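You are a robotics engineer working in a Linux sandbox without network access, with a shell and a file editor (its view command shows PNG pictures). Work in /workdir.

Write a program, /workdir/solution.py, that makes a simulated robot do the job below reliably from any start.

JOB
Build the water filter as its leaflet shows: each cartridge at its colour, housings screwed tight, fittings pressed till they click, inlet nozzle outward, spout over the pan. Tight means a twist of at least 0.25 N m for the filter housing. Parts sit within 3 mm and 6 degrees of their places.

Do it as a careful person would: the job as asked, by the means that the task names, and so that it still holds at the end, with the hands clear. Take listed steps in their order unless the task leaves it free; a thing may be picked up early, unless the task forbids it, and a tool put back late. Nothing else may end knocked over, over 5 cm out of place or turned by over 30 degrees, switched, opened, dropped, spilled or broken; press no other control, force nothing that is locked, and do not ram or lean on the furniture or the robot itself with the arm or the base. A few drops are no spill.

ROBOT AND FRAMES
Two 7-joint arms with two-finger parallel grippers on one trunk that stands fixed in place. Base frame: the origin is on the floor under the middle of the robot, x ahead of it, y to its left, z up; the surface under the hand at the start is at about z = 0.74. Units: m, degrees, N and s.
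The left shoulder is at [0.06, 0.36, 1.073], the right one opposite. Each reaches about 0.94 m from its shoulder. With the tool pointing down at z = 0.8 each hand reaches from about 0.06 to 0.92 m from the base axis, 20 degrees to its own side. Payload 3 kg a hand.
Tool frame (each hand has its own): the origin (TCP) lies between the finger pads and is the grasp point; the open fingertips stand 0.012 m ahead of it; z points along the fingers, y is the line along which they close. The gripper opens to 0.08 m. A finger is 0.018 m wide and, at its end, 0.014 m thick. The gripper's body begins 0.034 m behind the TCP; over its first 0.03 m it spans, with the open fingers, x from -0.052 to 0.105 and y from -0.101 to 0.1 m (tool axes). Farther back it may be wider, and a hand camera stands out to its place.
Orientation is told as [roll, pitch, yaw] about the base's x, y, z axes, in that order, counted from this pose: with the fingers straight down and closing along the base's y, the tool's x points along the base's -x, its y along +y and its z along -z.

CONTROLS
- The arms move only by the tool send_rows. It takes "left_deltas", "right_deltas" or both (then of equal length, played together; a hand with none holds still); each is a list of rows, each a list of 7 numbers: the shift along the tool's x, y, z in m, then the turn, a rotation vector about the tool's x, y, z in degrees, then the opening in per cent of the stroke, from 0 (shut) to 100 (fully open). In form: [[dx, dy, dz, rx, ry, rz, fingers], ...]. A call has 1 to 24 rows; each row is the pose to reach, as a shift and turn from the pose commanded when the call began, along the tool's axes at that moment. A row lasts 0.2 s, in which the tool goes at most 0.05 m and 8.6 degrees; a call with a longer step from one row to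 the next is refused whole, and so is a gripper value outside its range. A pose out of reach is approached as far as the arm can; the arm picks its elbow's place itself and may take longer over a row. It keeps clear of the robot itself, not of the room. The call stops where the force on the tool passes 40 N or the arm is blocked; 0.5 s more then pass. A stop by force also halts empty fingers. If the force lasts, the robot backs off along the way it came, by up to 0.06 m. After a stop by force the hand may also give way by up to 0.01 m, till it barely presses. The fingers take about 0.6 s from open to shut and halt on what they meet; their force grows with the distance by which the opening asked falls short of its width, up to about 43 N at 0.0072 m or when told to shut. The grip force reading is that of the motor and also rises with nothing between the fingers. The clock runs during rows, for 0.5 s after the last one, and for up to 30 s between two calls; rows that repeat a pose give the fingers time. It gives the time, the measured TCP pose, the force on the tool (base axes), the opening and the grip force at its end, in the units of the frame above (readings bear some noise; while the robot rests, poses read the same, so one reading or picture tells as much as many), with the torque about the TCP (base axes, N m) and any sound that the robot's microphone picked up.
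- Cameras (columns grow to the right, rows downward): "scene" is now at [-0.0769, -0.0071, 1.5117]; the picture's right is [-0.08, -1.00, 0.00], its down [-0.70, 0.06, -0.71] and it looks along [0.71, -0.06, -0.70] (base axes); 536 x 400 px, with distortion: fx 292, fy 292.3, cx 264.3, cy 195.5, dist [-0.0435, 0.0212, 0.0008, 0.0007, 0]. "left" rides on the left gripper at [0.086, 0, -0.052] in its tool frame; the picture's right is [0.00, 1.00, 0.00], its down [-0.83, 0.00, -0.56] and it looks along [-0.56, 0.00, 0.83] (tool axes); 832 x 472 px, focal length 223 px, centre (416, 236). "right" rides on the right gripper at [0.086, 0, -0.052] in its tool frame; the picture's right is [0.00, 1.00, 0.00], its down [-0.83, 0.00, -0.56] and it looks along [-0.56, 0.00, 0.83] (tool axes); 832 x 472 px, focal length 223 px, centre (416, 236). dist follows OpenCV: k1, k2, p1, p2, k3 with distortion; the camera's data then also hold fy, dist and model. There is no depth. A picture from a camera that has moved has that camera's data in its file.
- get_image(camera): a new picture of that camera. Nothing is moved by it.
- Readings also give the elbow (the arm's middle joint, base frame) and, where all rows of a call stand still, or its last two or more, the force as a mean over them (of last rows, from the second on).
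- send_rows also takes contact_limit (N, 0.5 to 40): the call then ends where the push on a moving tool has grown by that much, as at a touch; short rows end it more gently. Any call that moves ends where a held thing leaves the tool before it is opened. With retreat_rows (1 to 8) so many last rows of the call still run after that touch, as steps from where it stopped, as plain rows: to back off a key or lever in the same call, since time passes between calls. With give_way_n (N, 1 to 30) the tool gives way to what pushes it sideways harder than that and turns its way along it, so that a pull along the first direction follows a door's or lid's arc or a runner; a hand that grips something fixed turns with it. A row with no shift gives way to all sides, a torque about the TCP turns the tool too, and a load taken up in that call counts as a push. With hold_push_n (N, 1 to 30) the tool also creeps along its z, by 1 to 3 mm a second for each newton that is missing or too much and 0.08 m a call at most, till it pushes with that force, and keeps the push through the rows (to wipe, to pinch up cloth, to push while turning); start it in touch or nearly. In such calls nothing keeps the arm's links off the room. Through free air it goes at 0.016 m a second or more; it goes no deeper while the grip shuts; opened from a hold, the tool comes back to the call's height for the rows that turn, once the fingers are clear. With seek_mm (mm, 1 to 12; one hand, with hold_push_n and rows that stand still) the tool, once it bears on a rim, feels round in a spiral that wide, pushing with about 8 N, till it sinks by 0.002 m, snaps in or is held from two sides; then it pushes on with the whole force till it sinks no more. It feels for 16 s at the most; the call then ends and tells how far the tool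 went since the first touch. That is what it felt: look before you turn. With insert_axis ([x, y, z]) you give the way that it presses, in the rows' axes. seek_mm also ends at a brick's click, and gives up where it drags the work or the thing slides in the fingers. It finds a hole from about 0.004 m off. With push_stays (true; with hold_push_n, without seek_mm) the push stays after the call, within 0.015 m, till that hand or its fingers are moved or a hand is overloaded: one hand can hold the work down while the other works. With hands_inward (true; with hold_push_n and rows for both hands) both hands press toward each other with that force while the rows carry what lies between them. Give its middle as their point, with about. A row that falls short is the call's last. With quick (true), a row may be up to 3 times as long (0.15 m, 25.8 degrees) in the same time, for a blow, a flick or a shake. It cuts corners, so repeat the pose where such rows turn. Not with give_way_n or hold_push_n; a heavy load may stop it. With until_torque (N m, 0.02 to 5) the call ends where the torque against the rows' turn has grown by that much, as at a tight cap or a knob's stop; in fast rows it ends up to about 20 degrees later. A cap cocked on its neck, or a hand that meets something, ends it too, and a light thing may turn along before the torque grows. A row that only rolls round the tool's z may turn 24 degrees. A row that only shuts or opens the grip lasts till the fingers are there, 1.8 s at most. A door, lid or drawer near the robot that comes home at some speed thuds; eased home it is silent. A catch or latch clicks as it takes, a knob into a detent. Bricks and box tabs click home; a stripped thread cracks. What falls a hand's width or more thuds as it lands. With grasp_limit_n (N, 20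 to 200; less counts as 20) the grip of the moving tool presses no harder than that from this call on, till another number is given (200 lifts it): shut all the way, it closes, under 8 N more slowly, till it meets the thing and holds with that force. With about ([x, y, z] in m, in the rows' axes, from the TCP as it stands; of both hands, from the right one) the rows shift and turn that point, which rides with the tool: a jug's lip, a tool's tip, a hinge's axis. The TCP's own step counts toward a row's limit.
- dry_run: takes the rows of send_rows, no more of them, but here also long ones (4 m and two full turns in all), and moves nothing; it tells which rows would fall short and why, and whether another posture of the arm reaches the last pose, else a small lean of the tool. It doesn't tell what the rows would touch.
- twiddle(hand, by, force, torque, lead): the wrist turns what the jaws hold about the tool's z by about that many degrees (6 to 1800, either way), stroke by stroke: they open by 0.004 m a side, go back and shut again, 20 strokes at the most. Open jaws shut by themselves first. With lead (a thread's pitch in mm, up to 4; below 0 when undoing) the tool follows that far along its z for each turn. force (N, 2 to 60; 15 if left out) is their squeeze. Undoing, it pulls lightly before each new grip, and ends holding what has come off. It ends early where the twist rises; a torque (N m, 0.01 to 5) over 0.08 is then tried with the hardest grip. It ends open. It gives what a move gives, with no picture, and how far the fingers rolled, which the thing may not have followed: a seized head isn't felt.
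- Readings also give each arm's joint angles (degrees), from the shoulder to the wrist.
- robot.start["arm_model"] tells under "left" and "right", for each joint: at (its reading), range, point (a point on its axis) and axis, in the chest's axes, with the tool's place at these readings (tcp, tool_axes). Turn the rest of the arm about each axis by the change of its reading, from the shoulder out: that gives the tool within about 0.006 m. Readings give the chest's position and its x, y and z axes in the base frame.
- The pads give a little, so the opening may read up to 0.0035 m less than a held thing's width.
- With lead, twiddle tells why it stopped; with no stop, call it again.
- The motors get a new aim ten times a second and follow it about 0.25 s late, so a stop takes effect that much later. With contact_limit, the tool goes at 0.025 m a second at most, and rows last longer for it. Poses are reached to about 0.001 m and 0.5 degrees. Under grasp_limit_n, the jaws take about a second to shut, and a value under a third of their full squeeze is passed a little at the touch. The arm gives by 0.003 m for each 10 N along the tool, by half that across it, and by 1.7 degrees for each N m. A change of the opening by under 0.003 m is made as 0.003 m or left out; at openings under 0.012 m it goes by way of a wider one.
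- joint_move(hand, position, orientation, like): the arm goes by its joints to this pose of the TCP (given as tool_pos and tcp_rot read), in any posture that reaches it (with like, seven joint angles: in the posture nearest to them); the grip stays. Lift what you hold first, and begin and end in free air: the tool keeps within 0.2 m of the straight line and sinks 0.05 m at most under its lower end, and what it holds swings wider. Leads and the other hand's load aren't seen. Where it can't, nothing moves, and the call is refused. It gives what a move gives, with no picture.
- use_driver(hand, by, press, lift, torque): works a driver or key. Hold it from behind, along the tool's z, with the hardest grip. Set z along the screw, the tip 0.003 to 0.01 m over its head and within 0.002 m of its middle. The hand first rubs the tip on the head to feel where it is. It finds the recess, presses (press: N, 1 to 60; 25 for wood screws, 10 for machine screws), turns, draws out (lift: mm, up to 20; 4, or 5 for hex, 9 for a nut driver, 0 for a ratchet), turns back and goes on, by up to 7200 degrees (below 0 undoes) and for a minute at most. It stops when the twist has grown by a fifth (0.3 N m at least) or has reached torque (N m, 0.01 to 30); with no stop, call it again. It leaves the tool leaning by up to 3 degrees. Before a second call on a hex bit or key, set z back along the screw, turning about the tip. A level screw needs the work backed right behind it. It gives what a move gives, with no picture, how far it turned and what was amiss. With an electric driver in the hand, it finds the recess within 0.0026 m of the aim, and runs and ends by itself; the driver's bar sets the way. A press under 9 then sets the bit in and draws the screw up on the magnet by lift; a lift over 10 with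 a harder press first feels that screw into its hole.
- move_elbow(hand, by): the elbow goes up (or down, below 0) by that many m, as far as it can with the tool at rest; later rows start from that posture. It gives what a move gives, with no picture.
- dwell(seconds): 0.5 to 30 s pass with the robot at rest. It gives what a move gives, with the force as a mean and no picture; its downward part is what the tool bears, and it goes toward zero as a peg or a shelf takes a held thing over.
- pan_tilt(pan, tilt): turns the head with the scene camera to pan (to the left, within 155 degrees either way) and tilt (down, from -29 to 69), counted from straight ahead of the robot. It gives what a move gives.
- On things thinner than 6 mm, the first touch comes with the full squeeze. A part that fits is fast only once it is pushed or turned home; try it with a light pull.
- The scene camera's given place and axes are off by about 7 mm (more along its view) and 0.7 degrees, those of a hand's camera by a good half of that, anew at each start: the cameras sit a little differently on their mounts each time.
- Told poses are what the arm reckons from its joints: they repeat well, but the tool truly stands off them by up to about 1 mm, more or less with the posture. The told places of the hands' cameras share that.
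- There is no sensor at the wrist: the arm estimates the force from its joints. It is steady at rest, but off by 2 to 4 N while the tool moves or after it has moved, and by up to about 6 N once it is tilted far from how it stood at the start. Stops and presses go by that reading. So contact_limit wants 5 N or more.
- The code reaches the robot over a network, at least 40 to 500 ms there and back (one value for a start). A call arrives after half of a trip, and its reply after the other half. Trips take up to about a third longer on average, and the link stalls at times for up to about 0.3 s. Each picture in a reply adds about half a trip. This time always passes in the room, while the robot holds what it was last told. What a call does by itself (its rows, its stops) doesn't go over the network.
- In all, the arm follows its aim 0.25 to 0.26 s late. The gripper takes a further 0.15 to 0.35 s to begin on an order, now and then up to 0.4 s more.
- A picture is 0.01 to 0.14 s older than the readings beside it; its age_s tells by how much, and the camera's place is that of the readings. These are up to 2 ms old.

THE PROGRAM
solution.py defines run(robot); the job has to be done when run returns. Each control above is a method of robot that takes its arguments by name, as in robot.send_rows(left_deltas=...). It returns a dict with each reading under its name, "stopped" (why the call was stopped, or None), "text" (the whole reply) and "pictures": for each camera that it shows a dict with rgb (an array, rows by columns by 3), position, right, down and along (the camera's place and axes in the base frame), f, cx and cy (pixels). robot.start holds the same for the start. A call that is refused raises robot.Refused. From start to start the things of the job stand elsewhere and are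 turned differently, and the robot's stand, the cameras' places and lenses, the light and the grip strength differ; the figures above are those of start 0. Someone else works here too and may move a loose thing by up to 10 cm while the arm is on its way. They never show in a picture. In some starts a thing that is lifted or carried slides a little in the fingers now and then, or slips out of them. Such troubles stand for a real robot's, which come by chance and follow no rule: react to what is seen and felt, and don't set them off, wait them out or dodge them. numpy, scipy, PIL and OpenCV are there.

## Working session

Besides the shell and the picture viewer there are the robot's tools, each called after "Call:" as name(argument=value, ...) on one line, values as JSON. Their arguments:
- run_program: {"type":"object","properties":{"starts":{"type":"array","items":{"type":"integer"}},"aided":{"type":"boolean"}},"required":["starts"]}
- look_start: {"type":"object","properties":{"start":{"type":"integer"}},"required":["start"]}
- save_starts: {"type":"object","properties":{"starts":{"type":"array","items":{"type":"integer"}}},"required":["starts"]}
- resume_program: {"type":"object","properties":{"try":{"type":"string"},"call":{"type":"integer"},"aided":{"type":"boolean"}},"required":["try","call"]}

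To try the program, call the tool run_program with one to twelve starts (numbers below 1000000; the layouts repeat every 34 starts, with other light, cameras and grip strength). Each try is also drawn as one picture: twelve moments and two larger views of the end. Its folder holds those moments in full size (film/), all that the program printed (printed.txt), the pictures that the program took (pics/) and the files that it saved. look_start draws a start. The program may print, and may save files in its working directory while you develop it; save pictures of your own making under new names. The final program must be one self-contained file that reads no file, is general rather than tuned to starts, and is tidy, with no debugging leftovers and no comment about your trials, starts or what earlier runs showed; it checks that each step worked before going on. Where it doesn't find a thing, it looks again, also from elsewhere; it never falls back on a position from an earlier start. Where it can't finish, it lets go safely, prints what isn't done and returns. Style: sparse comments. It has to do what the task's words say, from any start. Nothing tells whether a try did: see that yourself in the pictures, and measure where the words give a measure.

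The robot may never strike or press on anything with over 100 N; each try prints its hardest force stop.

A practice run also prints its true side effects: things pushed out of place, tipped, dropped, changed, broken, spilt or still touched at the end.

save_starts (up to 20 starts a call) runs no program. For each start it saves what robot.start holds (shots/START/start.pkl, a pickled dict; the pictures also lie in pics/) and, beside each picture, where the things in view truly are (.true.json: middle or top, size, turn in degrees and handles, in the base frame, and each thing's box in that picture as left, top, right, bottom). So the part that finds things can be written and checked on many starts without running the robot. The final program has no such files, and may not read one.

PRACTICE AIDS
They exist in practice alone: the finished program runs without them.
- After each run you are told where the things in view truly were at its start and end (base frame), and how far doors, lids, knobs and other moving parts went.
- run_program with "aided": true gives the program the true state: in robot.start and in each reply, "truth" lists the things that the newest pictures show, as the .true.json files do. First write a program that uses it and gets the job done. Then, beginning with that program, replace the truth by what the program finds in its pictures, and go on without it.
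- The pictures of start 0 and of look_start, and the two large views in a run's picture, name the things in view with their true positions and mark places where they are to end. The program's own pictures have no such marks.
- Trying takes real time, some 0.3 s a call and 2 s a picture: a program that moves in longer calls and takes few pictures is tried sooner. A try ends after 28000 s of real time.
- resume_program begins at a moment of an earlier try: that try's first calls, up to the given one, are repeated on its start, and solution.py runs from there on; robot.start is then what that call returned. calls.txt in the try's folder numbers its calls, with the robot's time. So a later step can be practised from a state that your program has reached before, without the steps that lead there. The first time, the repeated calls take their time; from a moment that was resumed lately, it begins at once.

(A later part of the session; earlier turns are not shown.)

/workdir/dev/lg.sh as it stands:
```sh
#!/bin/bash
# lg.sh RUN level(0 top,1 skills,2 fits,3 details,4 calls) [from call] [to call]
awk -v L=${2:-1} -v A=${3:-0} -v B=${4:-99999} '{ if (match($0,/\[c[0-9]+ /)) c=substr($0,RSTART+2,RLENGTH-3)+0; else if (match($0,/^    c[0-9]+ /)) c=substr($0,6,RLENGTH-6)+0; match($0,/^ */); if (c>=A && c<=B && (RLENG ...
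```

```bash
cd /workdir; W=190 dev/lg.sh 033_start116 4 1040 1152 | grep -v 'dwell\|joint' | head -120
```

```text
  INHAND v162 (-42.7 -0.0 33.3) d [-0.6  0.  -0.3] r [0. 1. 0.] #0 q 0.81 e 0.81 f -0.02 s 2.1 lead 1.00
 INSERT filter housing [c1041 t2182.1 r2342 u427]
    c1042 2188.1 l send_  p=(141.9 412.8 1099.8) F=[1.0, 1.0, 2.0] gap=54.0 
    c1045 2194.4 l send_  p=(40.6 40.9 1012.2) F=[2.0, 2.0, -2.0] gap=54.0 
  carried to (40.0 40.0 851.5) tilt 0 lean 51 [c1045 t2194.4 r2350 u428]
    c1046 2195.6 l send_ {'contact_limit': 6} p=(40.4 40.9 1010.6) F=[2.0, 2.0, -1.0] gap=54.0 
  INHAND v163 (-43.2 0.0 33.0) d [0.  0.  0.2] r [-0.  -0.1 -0. ] #0 q 0.87 e 0.77 f 0.81 s 2.1 lead 1.00
   register [ 0.2 -0.5] -0.8 n 262 e 0.67
    c1049 2202.2 l send_ {'contact_limit': 6} p=(40.0 41.2 933.8) F=[3.0, 2.0, -1.0] gap=54.0 
  INHAND v164 (-43.2 0.0 33.2) d [0.6 0.  0.8] r [-0.  1. -0.] #2 q 0.90 e 0.80 f 0.81 s 2.1 lead 1.00
   register [-0.3 -0.2] 0.9 n 454 e 0.70
    c1052 2206.0 l send_  p=(40.3 40.7 931.2) F=[2.0, 1.0, -0.0] gap=54.0 
    c1053 2210.5 l send_ {'contact_limit': 5} p=(40.4 40.2 907.4) F=[3.0, 0.0, -1.0] gap=54.0 ! ['stopped in row 18 (left hand): touch']
   lower 5 N -> 8.9 clicks 3 xy [-0.1 -0.4]
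    c1054 2212.1 l send_  p=(40.4 40.2 907.3) F=[3.0, 0.0, -1.0] gap=79.8 
    c1055 2213.7 l send_  p=(40.1 40.6 951.6) F=[1.0, 1.0, -3.0] gap=79.8 
    c1058 2218.0 l send_  p=(39.9 40.7 958.9) F=[3.0, -1.0, -2.0] gap=79.8 
    c1061 2224.1 l send_  p=(-22.8 39.7 909.6) F=[3.0, 2.0, 3.0] gap=79.8 
   register [-0.4  0.1] -0.7 n 1363 e 0.70
  LOCATE v[165, 166] filter housing (39.8 39.6 852.9) -> (40.3 40.4 844.0) tilt 0 turn 0.1 q 0.77 e 0.67 f 0.83 s 2.4 lead 1.00
== filter housing (40.0 40.0 844.0) [c1063 t2225.5 r2372 u431]
 SCREW filter housing [c1063 t2225.5 r2372 u431]
    c1064 2228.5 l send_  p=(-23.1 39.5 937.1) F=[1.0, -0.0, 0.0] gap=79.8 
    c1065 2230.1 l send_  p=(-23.1 39.5 937.3) F=[1.0, -1.0, 0.0] gap=71.8 
    c1067 2235.7 l send_ {'contact_limit': 8} p=(40.0 40.7 897.6) F=[0.0, 1.0, 2.0] gap=71.8 
    c1068 2301.5 l twidd {'by': 1200, 'force': 20, 'torque': 0.45, 'lead': 3} p=(39.4 40.2 899.8) F=[1.0, 1.0, 1.0] gap=69.2 ! ['fingers rolled: 1110.0', 'strokes: 7']
    c1069 2303.2 l send_  p=(39.4 40.2 899.8) F=[1.0, 1.0, 1.0] gap=71.8 
    c1070 2304.7 l send_  p=(38.6 41.1 934.3) F=[2.0, -0.0, -0.0] gap=71.8 
    c1073 2309.1 l send_  p=(37.7 42.1 959.0) F=[1.0, 1.0, 0.0] gap=71.8 
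    c1075 2313.0 l send_  p=(-60.3 97.8 934.3) F=[2.0, 2.0, 0.0] gap=71.8 
   register [-1.   0.2] -1.5 n 1432 e 0.75
  LOCATE v[167, 168] filter housing (40.3 40.4 846.3) -> (39.2 39.6 844.5) tilt 0 turn 0.4 q 0.68 e 0.58 f 0.85 s 3.2 lead 1.00
== filter housing (40.0 40.0 844.0) [c1077 t2314.5 r2434 u433]
 SCREW filter housing [c1077 t2314.5 r2434 u433]
    c1078 2317.1 l send_  p=(-59.8 98.2 937.9) F=[1.0, 1.0, 0.0] gap=71.8 
    c1079 2318.2 l send_  p=(-59.8 98.1 937.8) F=[1.0, 1.0, 0.0] gap=71.8 
    c1080 2319.9 l send_  p=(-59.7 97.8 940.0) F=[0.0, 1.0, -1.0] gap=71.8 
    c1082 2323.5 l send_  p=(39.8 39.5 932.7) F=[0.0, 0.0, 2.0] gap=71.8 
    c1083 2326.8 l send_ {'contact_limit': 8} p=(39.3 39.4 897.6) F=[1.0, 0.0, 1.0] gap=71.8 
    c1084 2391.8 l twidd {'by': 1200, 'force': 20, 'torque': 0.45, 'lead': 3} p=(39.4 40.3 898.2) F=[-0.0, -1.0, 1.0] gap=69.5 ! ['fingers rolled: 1000.0', 'strokes: 7']
    c1085 2393.5 l send_  p=(39.4 40.3 898.2) F=[-0.0, -1.0, 1.0] gap=72.6 
    c1086 2394.8 l send_  p=(39.6 40.5 933.3) F=[1.0, -0.0, 2.0] gap=72.6 
    c1089 2398.8 l send_  p=(39.5 40.0 940.1) F=[-0.0, -0.0, 1.0] gap=72.6 
   register [-0.6  0.4] -1.1 n 1362 e 0.67
  LOCATE v[169, 170] filter housing (39.2 39.6 844.7) -> (39.1 39.4 844.4) tilt 1 turn 0.4 q 0.65 e 0.55 f 0.75 s 3.0 lead 1.00
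== filter housing (40.0 40.0 844.0) [c1093 t2404.3 r2535 u435]
 SCREW filter housing [c1093 t2404.3 r2535 u435]
    c1094 2407.2 l send_  p=(-36.3 58.2 967.5) F=[0.0, 0.0, 1.0] gap=72.6 
    c1096 2412.4 l send_ {'contact_limit': 8} p=(39.1 39.3 898.2) F=[0.0, 2.0, 1.0] gap=72.6 
    c1097 2477.3 l twidd {'by': 1200, 'force': 20, 'torque': 0.45, 'lead': 3} p=(39.3 39.7 898.5) F=[0.0, -1.0, 1.0] gap=68.8 ! ['fingers rolled: 1000.0', 'strokes: 7']
    c1098 2479.1 l send_  p=(39.3 39.7 898.5) F=[0.0, -1.0, 1.0] gap=71.8 
    c1099 2480.4 l send_  p=(39.2 39.7 932.7) F=[2.0, -0.0, 1.0] gap=71.8 
   register [-0.9  0.3] -0.7 n 1349 e 0.70
  LOCATE v[171, 172] filter housing (39.1 39.4 845.0) -> (39.4 39.0 844.5) tilt 1 turn 0.1 q 0.64 e 0.54 f 0.76 s 3.0 lead 1.00
== filter housing (40.0 40.0 844.0) [c1105 t2488.3 r2633 u437]
 SCREW filter housing [c1105 t2488.3 r2633 u437]
    c1106 2491.2 l send_  p=(-35.0 58.6 967.7) F=[1.0, 0.0, 1.0] gap=71.8 
    c1108 2496.6 l send_ {'contact_limit': 8} p=(39.2 39.3 897.8) F=[1.0, 0.0, 2.0] gap=71.8 
    c1109 2561.1 l twidd {'by': 1200, 'force': 20, 'torque': 0.45, 'lead': 3} p=(39.7 40.9 898.3) F=[2.0, -1.0, 2.0] gap=69.5 ! ['fingers rolled: 1000.0', 'strokes: 7']
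    c1110 2562.8 l send_  p=(39.7 40.9 898.3) F=[2.0, -1.0, 2.0] gap=72.6 
    c1111 2564.2 l send_  p=(39.6 40.9 932.9) F=[1.0, -2.0, 1.0] gap=72.6 
    c1114 2568.3 l send_  p=(39.3 40.9 959.6) F=[1.0, -0.0, 0.0] gap=72.6 
    c1116 2572.2 l send_  p=(-38.0 119.3 932.9) F=[1.0, 0.0, 2.0] gap=72.6 
   register [-0.7  0.3] -0.3 n 1552 e 0.73
  LOCATE v[173, 174] filter housing (39.4 39.0 844.8) -> (39.0 39.9 844.4) tilt 1 turn 0.5 q 0.67 e 0.57 f 0.83 s 3.2 lead 1.00
== filter housing (40.0 40.0 844.0) [c1118 t2573.7 r2743 u439]
  plan direct filter housing (39.0 39.9 844.4) tilt 1  0.7 r w51+16 lean 1 11.6s
 TAKE direct filter housing 0.7 r w51+16 lean 1 tcp (0.0 0.0 35.4) [c1118 t2573.7 r2754 u451]
    c1122 2596.1 r send_  p=(-327.1 -304.4 1151.2) F=[1.0, -2.0, -1.0] gap=66.9 
   audit v175 filt 0.54/0.62/0.5 filt 0.48/0.74/1.3
    c1127 2604.6 r send_  p=(39.4 40.5 920.0) F=[1.0, 0.0, -1.0] gap=66.9 
  LOCATE v[175, 176] filter housing (39.0 39.9 844.4) -> (39.5 41.2 844.7) tilt 0 turn 0.6 q 0.55 e 0.45 f 0.78 s 2.7 lead 1.00
   audit v176 filt 0.44/0.77/1.4
    c1130 2608.8 r send_  p=(39.6 41.4 919.9) F=[0.0, -2.0, -1.0] gap=66.9 
    c1131 2610.1 r send_  p=(39.9 41.6 884.3) F=[1.0, -2.0, -1.0] gap=66.9 
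    c1132 2611.9 r send_ {'contact_limit': 7} p=(39.4 40.7 880.2) F=[2.0, -2.0, -2.0] gap=66.9 
    c1133 2613.9 r send_  p=(39.1 41.2 880.2) F=[2.0, -3.0, -2.0] gap=52.1 
    c1134 2615.8 r send_ {'contact_limit': 10} p=(40.4 41.0 885.4) F=[3.0, 1.0, -3.0] gap=52.1 ! ['stopped in row 5 (right hand): touch']
    c1135 2617.4 r send_ {'contact_limit': 5} p=(40.4 41.0 885.4) F=[4.0, 1.0, -2.0] gap=52.1 ! ['stopped in row 3 (right hand): touch']
    c1136 2619.4 r send_  p=(40.4 41.0 885.4) F=[0.0, 0.0, -2.0] gap=77.9 
    c1137 2621.0 r send_  p=(40.2 40.5 931.1) F=[1.0, -1.0, -2.0] gap=77.9 
 TROUBLE the filter housing holds against a pull
 RECOVER filter housing [c1137 t2621.0 r2789 u452]
== filter housing (40.0 40.0 844.0) [c1137 t2621.0 r2789 u452]
 SCREW filter housing [c1137 t2621.0 r2789 u452]
    c1138 2622.2 r send_  p=(39.7 40.5 943.3) F=[-0.0, -2.0, -2.0] gap=77.9 
    c1139 2623.6 r send_  p=(39.1 41.0 943.7) F=[0.0, -1.0, -1.0] gap=71.8 
    c1141 2628.4 r send_ {'contact_limit': 8} p=(40.4 40.9 903.6) F=[1.0, -3.0, -1.0] gap=71.8 
    c1142 2641.3 r twidd {'by': -450, 'force': 30, 'torque': 0.8, 'lead': -3} p=(40.5 41.0 904.0) F=[-0.0, -3.0, -1.0] gap=69.2 ! ['fingers rolled: -10.0', 'strokes: 2', 'stopped: the twist 
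    c1143 2714.4 r twidd {'by': 1200, 'force': 20, 'torque': 0.45, 'lead': 3} p=(40.6 40.8 898.4) F=[0.0, -0.0, -2.0] gap=68.8 ! ['fingers rolled: 898.0', 'strokes: 8', 'stopped: the twist a
    c1144 2716.1 r send_  p=(40.6 40.8 898.5) F=[0.0, -0.0, -2.0] gap=71.8 
    c1145 2717.4 r send_  p=(40.6 40.3 933.5) F=[-0.0, -0.0, -2.0] gap=71.8 
   register [-0.2 -0.2] -1.2 n 1395 e 0.64
  LOCATE v[177, 178] filter housing (40.7 41.2 844.9) -> (40.0 39.7 844.4) tilt 1 turn 0.8 q 0.60 e 0.50 f 0.79 s 3.0 lead 1.00
== filter housing (40.0 40.0 844.0) [c1151 t2725.4 r2915 u454]
DONE filter housing off [ 0.  -0.3  0.4] turn 0.6 [c1151 t2725.4 r2915 u454]
== filter housing (40.0 -45.0 844.0) [c1151 t2725.4 r2915 u454]
  plan direct filter housing (161.6 264.4 776.6) tilt 90  2.5 l w51+16 lean 22 8.5s
 TAKE direct filter housing 2.5 l w51+16 lean 22 tcp (-0.8 3.9 11.5) [c1151 t2725.4 r2923 u462]
```

```bash
cd /workdir; cat src/h_hands.py src/i_job.py | head -c 29500
```

```text
# Taking parts, setting them down and fastening them.

PROBES = np.array([(0, 0), (1.2, 0), (-1.2, 0), (0, 1.1), (0, -1.1), (2.3, 0), (-2.3, 0), *itertools.product((1.3, -1.3), repeat=2),
                   (3.5, 0), (-3.5, 0), (4.8, 0), (-4.8, 0)]) / 1e3
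PUSHES = (20, 27, 34)
TIGHT = (LINK, SIEVE, STOPPER, VALVE, KNOB)
# For pressing from above: the opening on the way down, the opening at work, and how far below the part's top the fingertips are.
TOPS = {LINK: (0.022, 0.022, 0), RING: (0.046, 0.046, 0), VALVE: (0.026, 0.0085, 0.0103), SPOUT: (0.03, 0, 0.047)}
# For turning a part in its socket: the place to hold it, the tool's yaw there, and the opening.
HANDLES = {ELBOW: ((0, 0, 0.008), 90, 0.045), SPOUT: ((-0.044, 0, 0.073), 0, 0.03)}


class Worker(Lookout):
    def take(self, plan):
        part, arm = plan.part, self.use(plan.arm)
        before, obstacles = part.pose, self.obstacles()
        hover = backed(before @ plan.tool, 0.04)
        part.failed.append(hover)
        arm.rise(obstacles)
        arm.grip(plan.gap)
        if not arm.fly(hover, plan.posture, obstacles, 0.93):
            self.park()
            if not arm.fly(hover, plan.posture, obstacles, 0.93):
                raise Trouble('there is no free way')
        views = [arm.look()]
        self.audit(views, [p for p in self.bench.loose() if p.kind in LARGE])
        arm.glide(hover, obstacles)
        views.append(arm.look())
        part.failed.pop()
        studied, part.studied = part.studied, []
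        seen = self.locate(part, views + studied, True) and part.trust > 0.08
        if not (seen or studied) or np.any(np.array(mismatch(part.kind, before, part.pose)) > (0.008, 14)):
            self.study(part, views[:1])
            raise Trouble(f'the {part.kind.name} lies otherwise than it seemed')
        self.audit(views[1:], [] if studied else [part])
        grasp = frame((spin(Z * rotvec(part.pose @ inverse(before))[2]) @ hover)[:3, :3], place(part.pose @ plan.tool))
        try:
            as_it_lay = self.close_on(plan, grasp)
        except Trouble:
            arm.escape(self.obstacles())
            self.study(part)
            raise
        if not arm.slide(lifted(arm.pose, 0.008), 0.002, contact_limit=10):
            arm.slide(grasp, 0.002, contact_limit=5)
            self.release().fast = True
            part.failed.append(grasp)
            raise Trouble(f'the {part.kind.name} holds against a pull')
        arm.glide(lifted(arm.pose, 0.032), self.obstacles())
        self.inspect(as_it_lay)

    def close_on(self, plan, grasp):
        """Go down and shut the fingers; how the part lay between them before."""
        part, arm, obstacles = plan.part, plan.arm, self.obstacles()
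        grasps = backed(grasp, np.arange(5) * 0.0005)
        room = hand_clearance(grasps, plan.gap, obstacles, 0.0003)
        if room.max() < -0.0007:
            raise Trouble('there is no room for the fingers')
        grasp = grasps[(room - 0.2 * np.arange(5) * 0.0005).argmax()]
        part.failed.append(grasp)
        arm.glide(backed(grasp, 0.04), obstacles)
        arm.glide((lifted if part.kind is RING else backed)(grasp, 0.004), obstacles)
        if part.kind is RING:
            short = arm.lower(grasp, 5)
            # With a slanted hand, the finger that rests inside the ring sinks as it shuts.
            arm.slide(lifted(arm.pose, max(abs(grasp[2, 1]) * (plan.gap - 0.005) / 2 - 0.0005, 0)), 0.002)
        else:
            arm.slide(grasp, 0.001, contact_limit=7)
            short = abs(arm.pose[2, 3] - grasp[2, 3])
        if short > 0.0028:
            raise Trouble('the fingers have met something')
        arm.grip(0)
        skew = norm(rotvec(plan.tool @ inverse(plan.closed)))
        if not -0.0038 < arm.gap - plan.width < 0.002 + skew * part.kind.radius:
            arm.grip(plan.gap)
            raise Trouble(f'the fingers have missed the {part.kind.name}')
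        held = as_it_lay = inverse(arm.pose) @ part.pose
        if arm.gap - plan.width < 0.002:
            # The pads centre and square what they hold, but leave it as it lay within their plane.
            ideal = inverse(plan.closed)
            held = ideal @ plan.tool @ held
            held = nudge(ideal, np.r_[place(held) - place(ideal), rotvec(held @ inverse(ideal))] * (1, 0, 1, 0, 1, 0))
        arm.hold(part, held)
        part.failed.pop()
        part.fast, part.pushes = False, 0
        return as_it_lay

    def carry(self, targets, extra, height, sink=0.0):
        """Bring the held part to that height above the best of the targets; that target."""
        arm, obstacles = self.arm, self.obstacles()
        tools = targets @ inverse(arm.load.pose)
        room = way_off(tools, np.full(len(tools), arm.gap), obstacles, sink)
        costs = extra + comfort(tools[:, 2, 2]) + np.where(room > -0.0025, np.minimum(room_cost(room), 3), np.inf)
        above = np.min([hand_clearance(lifted(tools, rise), arm.gap, obstacles, 0.01) for rise in (0.08, 0.1, 0.12)], 0)
        return targets[arm.reach(tools, costs + np.clip(1 - above / 0.01, 0, 1), obstacles, height)]

    def release(self, pose=None):
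        """Open as wide as there is room for, and draw back the clearest way. The part's pose may be known better than by the hand."""
        arm, part = self.arm, self.arm.let_go()
        part.pose = part.pose if pose is None else pose
        part.trust = 0.3 * (mismatch(part.kind, part.kind.levelled(part.pose), part.pose)[1] < 8)
        gaps = np.minimum(0.08, arm.gap + np.array([0.026, 0.018, 0.012, 0.008, 0.0045]))
        free = hand_clearance(np.array([arm.pose] * len(gaps)), gaps, self.obstacles(part)) > 0.001
        arm.grip(gaps[free.argmax() if free.any() and part.kind is not RING else -1])
        back = -arm.pose[:3, 2]
        legs = [shift(np.outer(np.linspace(0.004, 0.045, 10), way)) @ arm.pose for way in (Z, unit(Z + back), back)]
        arm.glide(max(legs, key=lambda leg: arm.clearance(leg, self.obstacles(), 0.003).sum())[-1], self.obstacles())
        return part

    def set_down(self, targets, extra):
        tool = self.carry(targets, extra, 0.012) @ inverse(self.arm.load.pose)
        self.arm.lower(tool, 5)
        self.check(self.release(), True)

    def sight(self, seat, target, height):
        """Hold the part that high above its seat, and see how it sits in the fingers and where the seat is."""
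        if not self.arm.slide(lifted(target @ inverse(self.arm.load.pose), height + 0.006), 0.005, contact_limit=6):
            raise Trouble(f'the {seat.kind.name} has met something above its seat')
        self.register([self.inspect()], place(target))

    def enter(self, seat, target, forces):
        """Feel for the way into the seat, round where it is seen to be; the tool's pose for the part at home, and how far above that it is."""
        arm, clicks, tries = self.arm, self.arm.clicks, 2
        if seat.entry > 0.03:
            self.sight(seat, target, seat.entry)
        for probes in (PROBES[:5], PROBES):
            height, across = min(seat.entry, 0.03), unit(np.cross(arm.pose[:3, 1], Z))
            self.sight(seat, target, height)
            for a, b in probes:
                tool = shift(a * across + b * np.cross(Z, across)) @ target @ inverse(arm.load.pose)
                arm.slide(lifted(tool, height + 0.003), 0.004)
                for force in forces:
                    height = arm.lower(tool, force)
                    # Held from the side, a part that is pushed hard on the rim turns between the pads.
                    if height < 0.003 or arm.clicks > clicks or force > 10 and height > seat.entry - 0.003 and tool[2, 2] > -0.85:
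                        break
                if height > seat.entry + 0.002:
                    raise Trouble(f'the {seat.kind.name} has met something above its seat')
                if tries and seat.kind in TIGHT and seat.inside <= height < seat.entry - 0.004 and arm.clicks == clicks:
                    (tool, height), tries = self.wriggle(tool, height, force), tries - 1
                if height < seat.inside or arm.clicks > clicks:
                    return tool, height
                arm.slide(lifted(arm.pose, 0.003), 0.004)
            arm.slide(lifted(arm.pose, max(min(seat.entry, 0.03) - height, 0)), 0.004)
        raise Trouble(f"the {seat.kind.name} doesn't go in")

    def wriggle(self, tool, height, force):
        """Tilt a part that sticks halfway about its lower end; the tool's pose with which it goes deepest, and how high it stays."""
        arm, tried = self.arm, [(tool, height)]
        end = place(tool @ arm.load.pose) - Z * arm.load.kind.middle
        for tilt in (3.5, -3.5, 7, -7, None):
            trial = min(tried, key=lambda t: t[1])[0] if tilt is None else about(end, turn(tool[:3, 1], tilt)) @ tool
            arm.slide(lifted(arm.pose, max(height + 0.002 - tried[-1][1], 0.0005)), 0.004)
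            arm.slide(lifted(trial, max(height + 0.002, tried[-1][1])), 0.004)
            tried.append((trial, arm.lower(trial, force)))
            if tried[-1][1] < max(0.003, height - 0.0028):
                break
        return tried[-1]

    def insert(self, seat):
        arm, part, clicks = self.arm, self.arm.load, self.arm.clicks
        target = lifted(self.carry(seat.targets(), 0, seat.entry - seat.hold + 0.008, seat.sink), -seat.hold)
        firm = seat.snaps and norm(place(inverse(part.pose))[:2]) < 0.012
        tool, height = self.enter(seat, target, (6, 12, 20) if firm else (6, 10) if seat.snaps else (5,))
        for force in PUSHES if firm else ():
            if arm.clicks == clicks:
                arm.lower(tool, force)
        part.fast = arm.clicks > clicks if seat.snaps else height < 0.002 and not seat.hold
        if seat.snaps and part.fast:
            self.release(target)
        else:
            self.release()
            part.pose = lifted(seat.pose, 0.003) if part.kind is RING else part.pose
            self.check(part, seat is SPOUT_STAND)

    def come_over(self, part, point, yaws, gap):
        """Bring the tool straight above a point of a seated part; its pose at that point."""
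        arm, part.studied = self.use(self.handy(point)), []
        arm.rise(self.obstacles(), point[2] + 0.04)
        arm.grip(gap)
        tools = shift(point) @ turn(Z, yaws) @ DOWN
        costs = room_cost(way_in(tools, np.full(len(tools), gap), self.obstacles(part)) + 0.001)
        return tools[arm.reach(tools, costs, self.obstacles(), 0.035)]

    def press(self, seat, part):
        """Press a part home from above: a link on both caps, the valve and a ring on their shoulders, the spout by its pipe."""
        wide, gap, below = TOPS.get(part.kind, (0, 0, 0))
        yaws = np.arange(0, 360, 180 if part.kind in (LINK, SPOUT) else 30)
        tool = self.come_over(part, place(seat.pose) + Z * (part.kind.middle - below + 0.012), yaws, wide)
        arm, clicks, part.pushes = self.arm, self.arm.clicks, part.pushes + 1
        self.register([arm.look()], place(seat.pose))
        arm.glide(lifted(tool, max(part.pose[2, 3] - seat.pose[2, 3], 0) + 0.004), self.obstacles())
        arm.grip(gap)
        for force in PUSHES if seat.snaps else (10,):
            if arm.clicks == clicks:
                arm.lower(tool, force)
        arm.grip(wide)
        arm.slide(lifted(tool, below + 0.03))
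        part.fast = arm.clicks > clicks
        if part.fast:
            part.pose = part.kind.nearest(seat.pose, part.pose)
        else:
            self.check(part)

    def swivel(self, seat, part, askew):
        """Turn the elbow or the spout back by that many degrees in its socket. Its catch pops, and should click again."""
        handle, yaw, gap = HANDLES[part.kind]
        tool = self.come_over(part, apply(part.pose, handle), askew + yaw + np.array([0, 180]), gap)
        arm, clicks = self.arm, self.arm.clicks
        if not arm.slide(tool, 0.003, contact_limit=8):
            raise Trouble(f'the fingers have met the {part.kind.name}')
        arm.grip(0)
        arm.slide(about(place(seat.pose), turn(Z, -askew)) @ tool, 0.0005, until_torque=0.6)
        arm.grip(gap)
        arm.slide(lifted(arm.pose, 0.05))
        part.pose, part.fast, part.pushes = seat.pose, arm.clicks >= clicks, 0

    def centre(self, seat, part):
        """Sweep a ring that lies across its boss to the middle."""
        offset = (place(part.pose) - place(seat.pose)) * (1, 1, 0)
        yaws = np.degrees(np.arctan2(offset[1], offset[0])) + np.array([90, 270, 75, 105, 255, 285])
        tool = self.come_over(part, place(seat.pose) + offset / 2 + Z * 0.015, yaws, 0.08)
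        arm, part.pushes = self.arm, part.pushes + 1
        arm.slide(tool, 0.003, contact_limit=6)
        arm.opening = 0.056
        arm.slide(shift(-offset / 2) @ arm.pose, 0.001, contact_limit=8)
        arm.grip(0.07)
        arm.slide(lifted(arm.pose, 0.04))
        part.pose = lifted(seat.pose, 0.006)
        self.check(part)

    def screw(self, seat, part):
        """Turn a housing by its cap till the twist rises; one that has seized too high is undone first."""
        cap = place(part.pose) + Z * (HOUSING.middle - 0.007)
        tool = self.come_over(part, np.r_[(cap + place(seat.pose))[:2] / 2, cap[2]], np.arange(0, 360, 15), 0.072)
        arm, part.pushes = self.arm, part.pushes + 1
        if not arm.slide(tool, 0.003, contact_limit=8):
            raise Trouble('the fingers have met the housing')
        if part.fast:
            arm.call('twiddle', hand=arm.side, by=-450, force=30, torque=0.8, lead=-3)
        arm.call('twiddle', hand=arm.side, by=1200, force=20, torque=0.45, lead=3)
        part.fast = 'twist at the wrist rose' in arm.text
        part.pose = lifted(part.pose, max(arm.pose[2, 3] - tool[2, 3], seat.pose[2, 3] - part.pose[2, 3]))
        arm.grip(0.072)
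        arm.glide(lifted(arm.pose, 0.035), self.obstacles())
        self.check(part)


# The leaflet's steps, and the way through them.


class Seat:
    """Where a part belongs. Counted from there in mm, it comes in from entry, is in below inside, and is let go of at hold.

    The shut hand may sink lower than that.
    """

    def __init__(self, kind, at, z, entry, inside, snaps=False, hold=0, yaws=(0,)):
        self.kind, self.pose, self.snaps, self.yaws = kind, kind.standing(*at, z), snaps, np.array(yaws)
        self.entry, self.inside, self.hold = entry / 1e3, inside / 1e3, hold / 1e3
        self.sink = 0.015 if kind is RING else 0.0012 * snaps

    def targets(self):
        return np.vstack([self.kind.alike(pose) for pose in lifted(self.pose, self.hold) @ turn(Z, self.yaws)])

    def misfit(self, part):
        """How far a part is beside and above this seat, and by how many degrees it is askew."""
        offset = place(part.pose) - place(self.pose)
        return norm(offset[:2]), offset[2], mismatch(self.kind, self.targets(), part.pose)[1].min()

    def has(self, part):
        """Whether the part is in this seat, though maybe not home."""
        limits = 0.003 + self.kind.radius / 6, min(self.entry, 0.02), 45 if part.fast else 20
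        return np.all(np.less(self.misfit(part), (0.018, 0.02, 35) if self.kind is RING else limits))

    def is_home(self, part, slack):
        if self.snaps or self.kind is HOUSING and not part.fast:
            return part.fast
        limits = 0.0025, min(0.004, self.entry / 2), max(3, np.degrees(0.002 / self.kind.radius))
        return np.all(np.less(self.misfit(part), np.multiply(limits, slack + (part.fast and not self.hold))))


STEPS = [[Seat(LINK, (-50, 92), 782.3, 11, 5, True), Seat(LINK, (-50, 26), 782.3, 11, 5, True), Seat(SIEVE, (-50, 150), 779.5, 16, 5)],
         [Seat(STOPPER, (-50, -24), 782.3, 11, 6, True), Seat(VALVE, (-50, -66), 781.5, 12, 7.5, True), Seat(ELBOW, (-50, 150), 780, 27, 8, True)],
         [Seat(COLLAR, (45, -135), 779.5, 20, 12), Seat(KNOB, (-50, -66), 803, 13.5, 7, True), Seat(PAN, (-40, -135), 779.7, 7, 2.2)],
         [*[Seat(RING, at, 779.5, 30, 30, hold=28) for at in BOSSES], Seat(GRID, (-40, -135), 782, 17.5, 7)],
         [Seat(kind, at, 791.3, 20.5, 9) for kind, at in zip(CARTRIDGES, BOSSES)],
         [Seat(HOUSING, at, 783.5, 106, 12, hold=7.5) for at in BOSSES],
         [Seat(SPOUT, (45, -135), 782.2, 17, 4, True)]]
SPOUT_STAND = Seat(SPOUT, (154.7, -184.8), 751, 18.5, 5.5, yaws=range(0, 360, 15))
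STAGES = 'direct', 'stand', 'fetch'
# How far short of lying a part may be let go of, as a slope. Slim parts tip onto their sides, and the collar onto its foot.
SLANTS = {SPOUT: (0, 0.2), COLLAR: (0.36, 0.6), **dict.fromkeys((LINK, SIEVE, STOPPER, VALVE, ELBOW), (0, 0.5))}
PAN_FRAME = np.array([-0.04, -0.135, 0.78])
SPOTS = np.array([PAN_FRAME, *itertools.product((-0.16, -0.23), np.arange(-0.36, 0.5, 0.06), [TABLE])])


class Job(Worker):
    def where(self, part):
        return self.arm.pose @ part.pose if part.held else part.pose

    def resting(self, part, seat, poses, extra=0.0):
        """Free places on a level top for a part turned like these poses, with costs. Large parts await their turn at the sides."""
        kind, others, waits = part.kind, self.bench.known(part)[len(FIXED):], part.kind is not seat.kind
        turned = (turn(Z, np.arange(0, 360, 30))[:, None] @ frame(poses[:, :3, :3])).reshape(-1, 4, 4)
        turned = lifted(turned, 0.0003 - apply(turned, kind.cloud.points)[..., 2].min(1))
        upright, way = (abs(turned[:, 2, 2]) > 0.95).all(), norm((SPOTS - place(self.where(part)))[:, :2])
        costs = 2 * way + 3 * norm(SPOTS - place(seat.pose)) + waits * (3 * (kind in LARGE) * (abs(SPOTS[:, 1]) < 0.28) + 5 * (way < 0.08))
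        costs[0] = costs.min() if upright and kind.radius < 0.036 and not waits else np.inf
        costs[distance(others + BOARD[:1], SPOTS + Z * 0.02) < min(kind.radius, 0.055) + 0.005] = np.inf
        costs += 30 * np.maximum(kind.radius + 0.04 - distance(others + ROOM[1:], SPOTS), 0)
        best = leading(SPOTS[:, 1] > 0.03, costs, 2)
        targets = (shift(SPOTS[best])[:, None] @ turned).reshape(-1, 4, 4)
        costs = np.repeat(costs[best] - costs.min(), len(turned)) + np.resize(extra, len(targets))
        costs += 0.7 * (1 + targets[:, 0, 2]) * (not upright)
        free = kind.cloud.clearance(targets, others + BOARD[:1] + ROOM[1:]) > 0.012
        targets, costs = targets[free], costs[free]
        if upright:
            return targets, costs
        drops = 0, 0.004, 0.009, 0.016, 0.028
        return np.vstack([lifted(targets, drop) for drop in drops]), np.concatenate([costs + 270 * drop for drop in drops])

    def direct(self, part, seat, obstacles):
        """A plan that takes the part to its seat in one go."""
        plan = abs(part.pose[2, 2]) > 0.9 and Planner(part, obstacles, self.arms, 22).best(seat.targets(), 0, 3, seat.sink)
        return plan or Planner(part, obstacles, self.arms).best(seat.targets(), 0, 1, seat.sink)

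    def stand(self, part, seat, obstacles):
        """A plan that stands the part up where there is room to take it from above."""
        if part.kind is SPOUT:
            return seat.kind is SPOUT and not SPOUT_STAND.has(part) and self.direct(part, SPOUT_STAND, obstacles)
        goals = self.resting(part, seat, np.array([SAME, turn(X, 180)][:1 + part.kind.ends]))
        plan = abs(part.pose[2, 2]) > 0.9 and Planner(part, obstacles, self.arms, 22).best(*goals)
        return plan or Planner(part, obstacles, self.arms).best(*goals)

    def fetch(self, part, seat, obstacles):
        """A plan that lays the part on its side on the front of the table, or so nearly that it tips over by itself."""
        kind, up = part.kind, part.pose[2, :3]
        if abs(up[2]) > 0.7:
            sides = kind.flats if kind.turns else circle(1, 1, 8)
            poses = np.array([swing(unit(side + slant * (Z if kind is COLLAR else up)), Z)
                              for slant in SLANTS.get(kind, (0,)) for side in sides])
            extra = 3 * abs(poses[:, 2, 2]) + 3 * (kind is SPOUT) * (poses[:, 2, 1] > 0)
            return Planner(part, obstacles, self.arms).best(*self.resting(part, seat, poses, extra))
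        goals = self.resting(part, seat, kind.levelled(part.pose)[None])
        plan = Planner(part, obstacles, self.arms, 55).best(*goals)
        if not (plan and plan.cost < 4.5):
            return Planner(part, obstacles, self.arms, 55, rough=True).best(*goals) or plan
        return plan

    def stages(self, part, seat):
        """The stages that would bring a part on toward the seat, or out of the way if it isn't its turn."""
        upright = part.pose[2, 2] > 0.7 or part.kind.ends and part.pose[2, 2] < -0.7
        if part.kind is not seat.kind:
            return STAGES[1:] if upright or part.kind in LARGE else STAGES[2:]
        return STAGES[:1] if part.stage == 'stand' and upright else STAGES[:2] if part.stage == 'fetch' else STAGES

    def best_move(self, parts, seat, without=(), more=()):
        """A good plan of the earliest stage that has one, or else the cheapest; as if some parts were gone, or more solids there."""
        plans = []
        for k, stage in enumerate(STAGES):
            for part in (p for p in parts if stage in self.stages(p, seat)):
                plan = getattr(self, stage)(part, seat, self.bench.known(part, *without) + list(more))
                if plan:
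                    plan.cost, plan.stage = plan.cost + 4 * k, stage
                    plans.append(plan)
            if any(plan.cost < 4 * k + 8 for plan in plans):
                break
        return min(plans, key=lambda plan: plan.cost, default=None)

    def make_room(self, parts, seat, depth=0):
        """A plan that moves aside something that keeps the hand from these parts, or from the seat."""
        points = np.array([place(p.pose) + Z * 0.04 for p in parts] + [place(seat.pose)])
        near = sorted(self.bench.loose(*parts), key=lambda other: distance(other.solids(), points).min())[:6]
        if not self.best_move(parts, seat, near):
            return None
        suspects = next(([other] for other in near if self.best_move(parts, seat, [other])), near[:3])
        plan = next(filter(None, (self.best_move([other], seat) for other in suspects)), None)
        return plan or not depth and self.make_room(suspects[:1], seat, 1)

    def in_the_way(self, parts, seat):
        """Loose parts that lie on the seat, or that would be shut in behind the filter once it stands tall."""
        loose = self.bench.loose(*parts)
        yield from (p for p in loose if seat.kind.cloud.clearance(seat.pose, p.solids())[0] < 0.002)
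        tall = [solid for later in STEPS[5] for solid in moved(later.pose, HOUSING.solids)]
        for part in (p for p in loose if seat.kind in CARTRIDGES and p.kind in (HOUSING, SPOUT) and p.pose[0, 3] > 0.08):
            if abs(part.pose[1, 3]) < 0.3 and not SPOUT_STAND.has(part) and not self.best_move([part], seat, self.bench.loose(), tall):
                yield part

    def move(self, parts, seat):
        """Take one of the parts a stage nearer to the seat, or first what is in the way."""
        choices = itertools.chain(([other] for other in self.in_the_way(parts, seat)), [parts])
        plan = next(filter(None, (self.best_move(some, seat) or self.make_room(some, seat) for some in choices)), None)
        if not plan:
            for part in parts:
                part.stage = None
                self.study(part)
            raise Trouble(f"the {seat.kind.name} can't be got at")
        self.take(plan)
        plan.part.stage = plan.stage
        if plan.stage == 'direct':
            self.insert(seat)
        elif plan.stage == 'stand' and plan.part.kind is SPOUT:
            self.insert(SPOUT_STAND)
        else:
            self.set_down(*plan.goals)

    def advance(self, seat, slack):
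        """Do the next thing toward filling a seat."""
        for part in self.bench.missing():
            if part.last is not None and part.pose is None:
                self.search(part)
                part.last = None
        parts = [p for p in self.bench.loose() if p.kind is seat.kind]
        part = next((p for p in parts if seat.has(p)), None)
        if not parts:
            self.search(self.bench.missing(seat.kind)[0])
        elif not part:
            self.move(parts, seat)
        elif seat.is_home(part, slack):
            askew = self.bearing(seat, part) if seat.kind in HANDLES else 0
            if abs(askew) > 3 * slack:
                return self.swivel(seat, part, askew)
            part.seat = seat
            self.review(seat)
        elif seat.kind is HOUSING and part.pushes < 4:
            self.screw(seat, part)
        elif seat.kind is RING and part.pushes < 4 and seat.misfit(part)[0] > (0.003, 0.001)[part.pushes % 2] and seat.misfit(part)[1] > 0.005:
            self.centre(seat, part)
        elif part.pushes < (5 if seat.kind is RING else 2 * seat.snaps):
            self.press(seat, part)
        else:
            self.move([part], seat)

    def review(self, seat):
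        """Before the housings go on and at the end, see that what only rests in its seat is still there."""
        kinds = CARTRIDGES if seat.kind in CARTRIDGES else [PAN, GRID] * (seat.kind is SPOUT)
        parts = [p for p in self.bench.placed() if p.seat and p.kind in kinds]
        if parts and len(parts) == len(kinds):
            middle = np.mean([place(p.pose) for p in parts], 0)
            self.audit(self.observe(middle, 0.04 * len(parts), 2, [], *parts), parts)

    def recover(self, seat=None):
        """Put down what is held, on a stand, on a free place or else right below, and go up."""
        arm = self.arm
        for remedy in range(0 if seat else 2, 4):
            try:
                pose = arm.load and arm.load.kind.levelled(self.where(arm.load))
                if arm.load and remedy == 0 and arm.load.kind is SPOUT and pose[2, 2] > 0.7:
                    self.insert(SPOUT_STAND)
                elif arm.load and remedy == 1:
                    self.set_down(*self.resting(arm.load, seat, pose[None]))
                elif arm.load and remedy > 1:
                    arm.slide(lifted(arm.pose, TABLE - arm.pose[2, 3]), 0.004, contact_limit=5)
                    self.release().lose()
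                if not arm.load:
                    return arm.escape(self.obstacles())
            except Trouble:
                continue

    def reconsider(self, seat, thorough):
        """After repeated trouble, look afresh at the loose parts round the seat, or at all of them."""
        self.park()
        for part in self.bench.loose():
            if thorough:
                part.lose()
            elif norm(place(part.pose) - place(seat.pose)) < part.kind.radius + 0.07:
                self.study(part)
        if thorough:
            self.bench.take_stock(self.survey())

    def empty_seats(self):
        """The seats that are still to be filled, step by step."""
        filled = [part.seat for part in self.bench.parts]
        return list(filter(None, ([seat for seat in step if seat not in filled] for step in STEPS)))

    def build(self):
        tries, troubles = collections.Counter(), collections.Counter()
        while self.empty_seats():
            seat = min(self.empty_seats()[0], key=lambda seat: tries[seat] // 12)
            tries[seat] += 1
            if tries[seat] > 36:
                raise Trouble(f"the {seat.kind.name} can't be fitted")
            try:
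                if troubles[seat] >= 4:
                    troubles[seat] = 0
                    self.reconsider(seat, tries[seat] > 10)
                self.advance(seat, 1 + max(tries[seat] - 5, 0) / 12)
            except (Trouble, ValueError):
                troubles[seat] += 1
                self.recover(seat)


def run(robot):
    job = Job(robot)
    try:
        job.begin(robot)
        job.build()
    except Trouble as trouble:
        print('Stopped:', trouble)
    finally:
        job.recover()
    try:
        job.park()
    except Trouble:
        print("The arm couldn't be drawn back.")
    if job.empty_seats():
        print('Not fitted:', ', '.join(seat.kind.name for step in job.empty_seats() for seat in step))
```

```bash
cd /workdir; cat src/h_hands.py src/i_job.py | tail -c +29501
```

```text
(no output)
```

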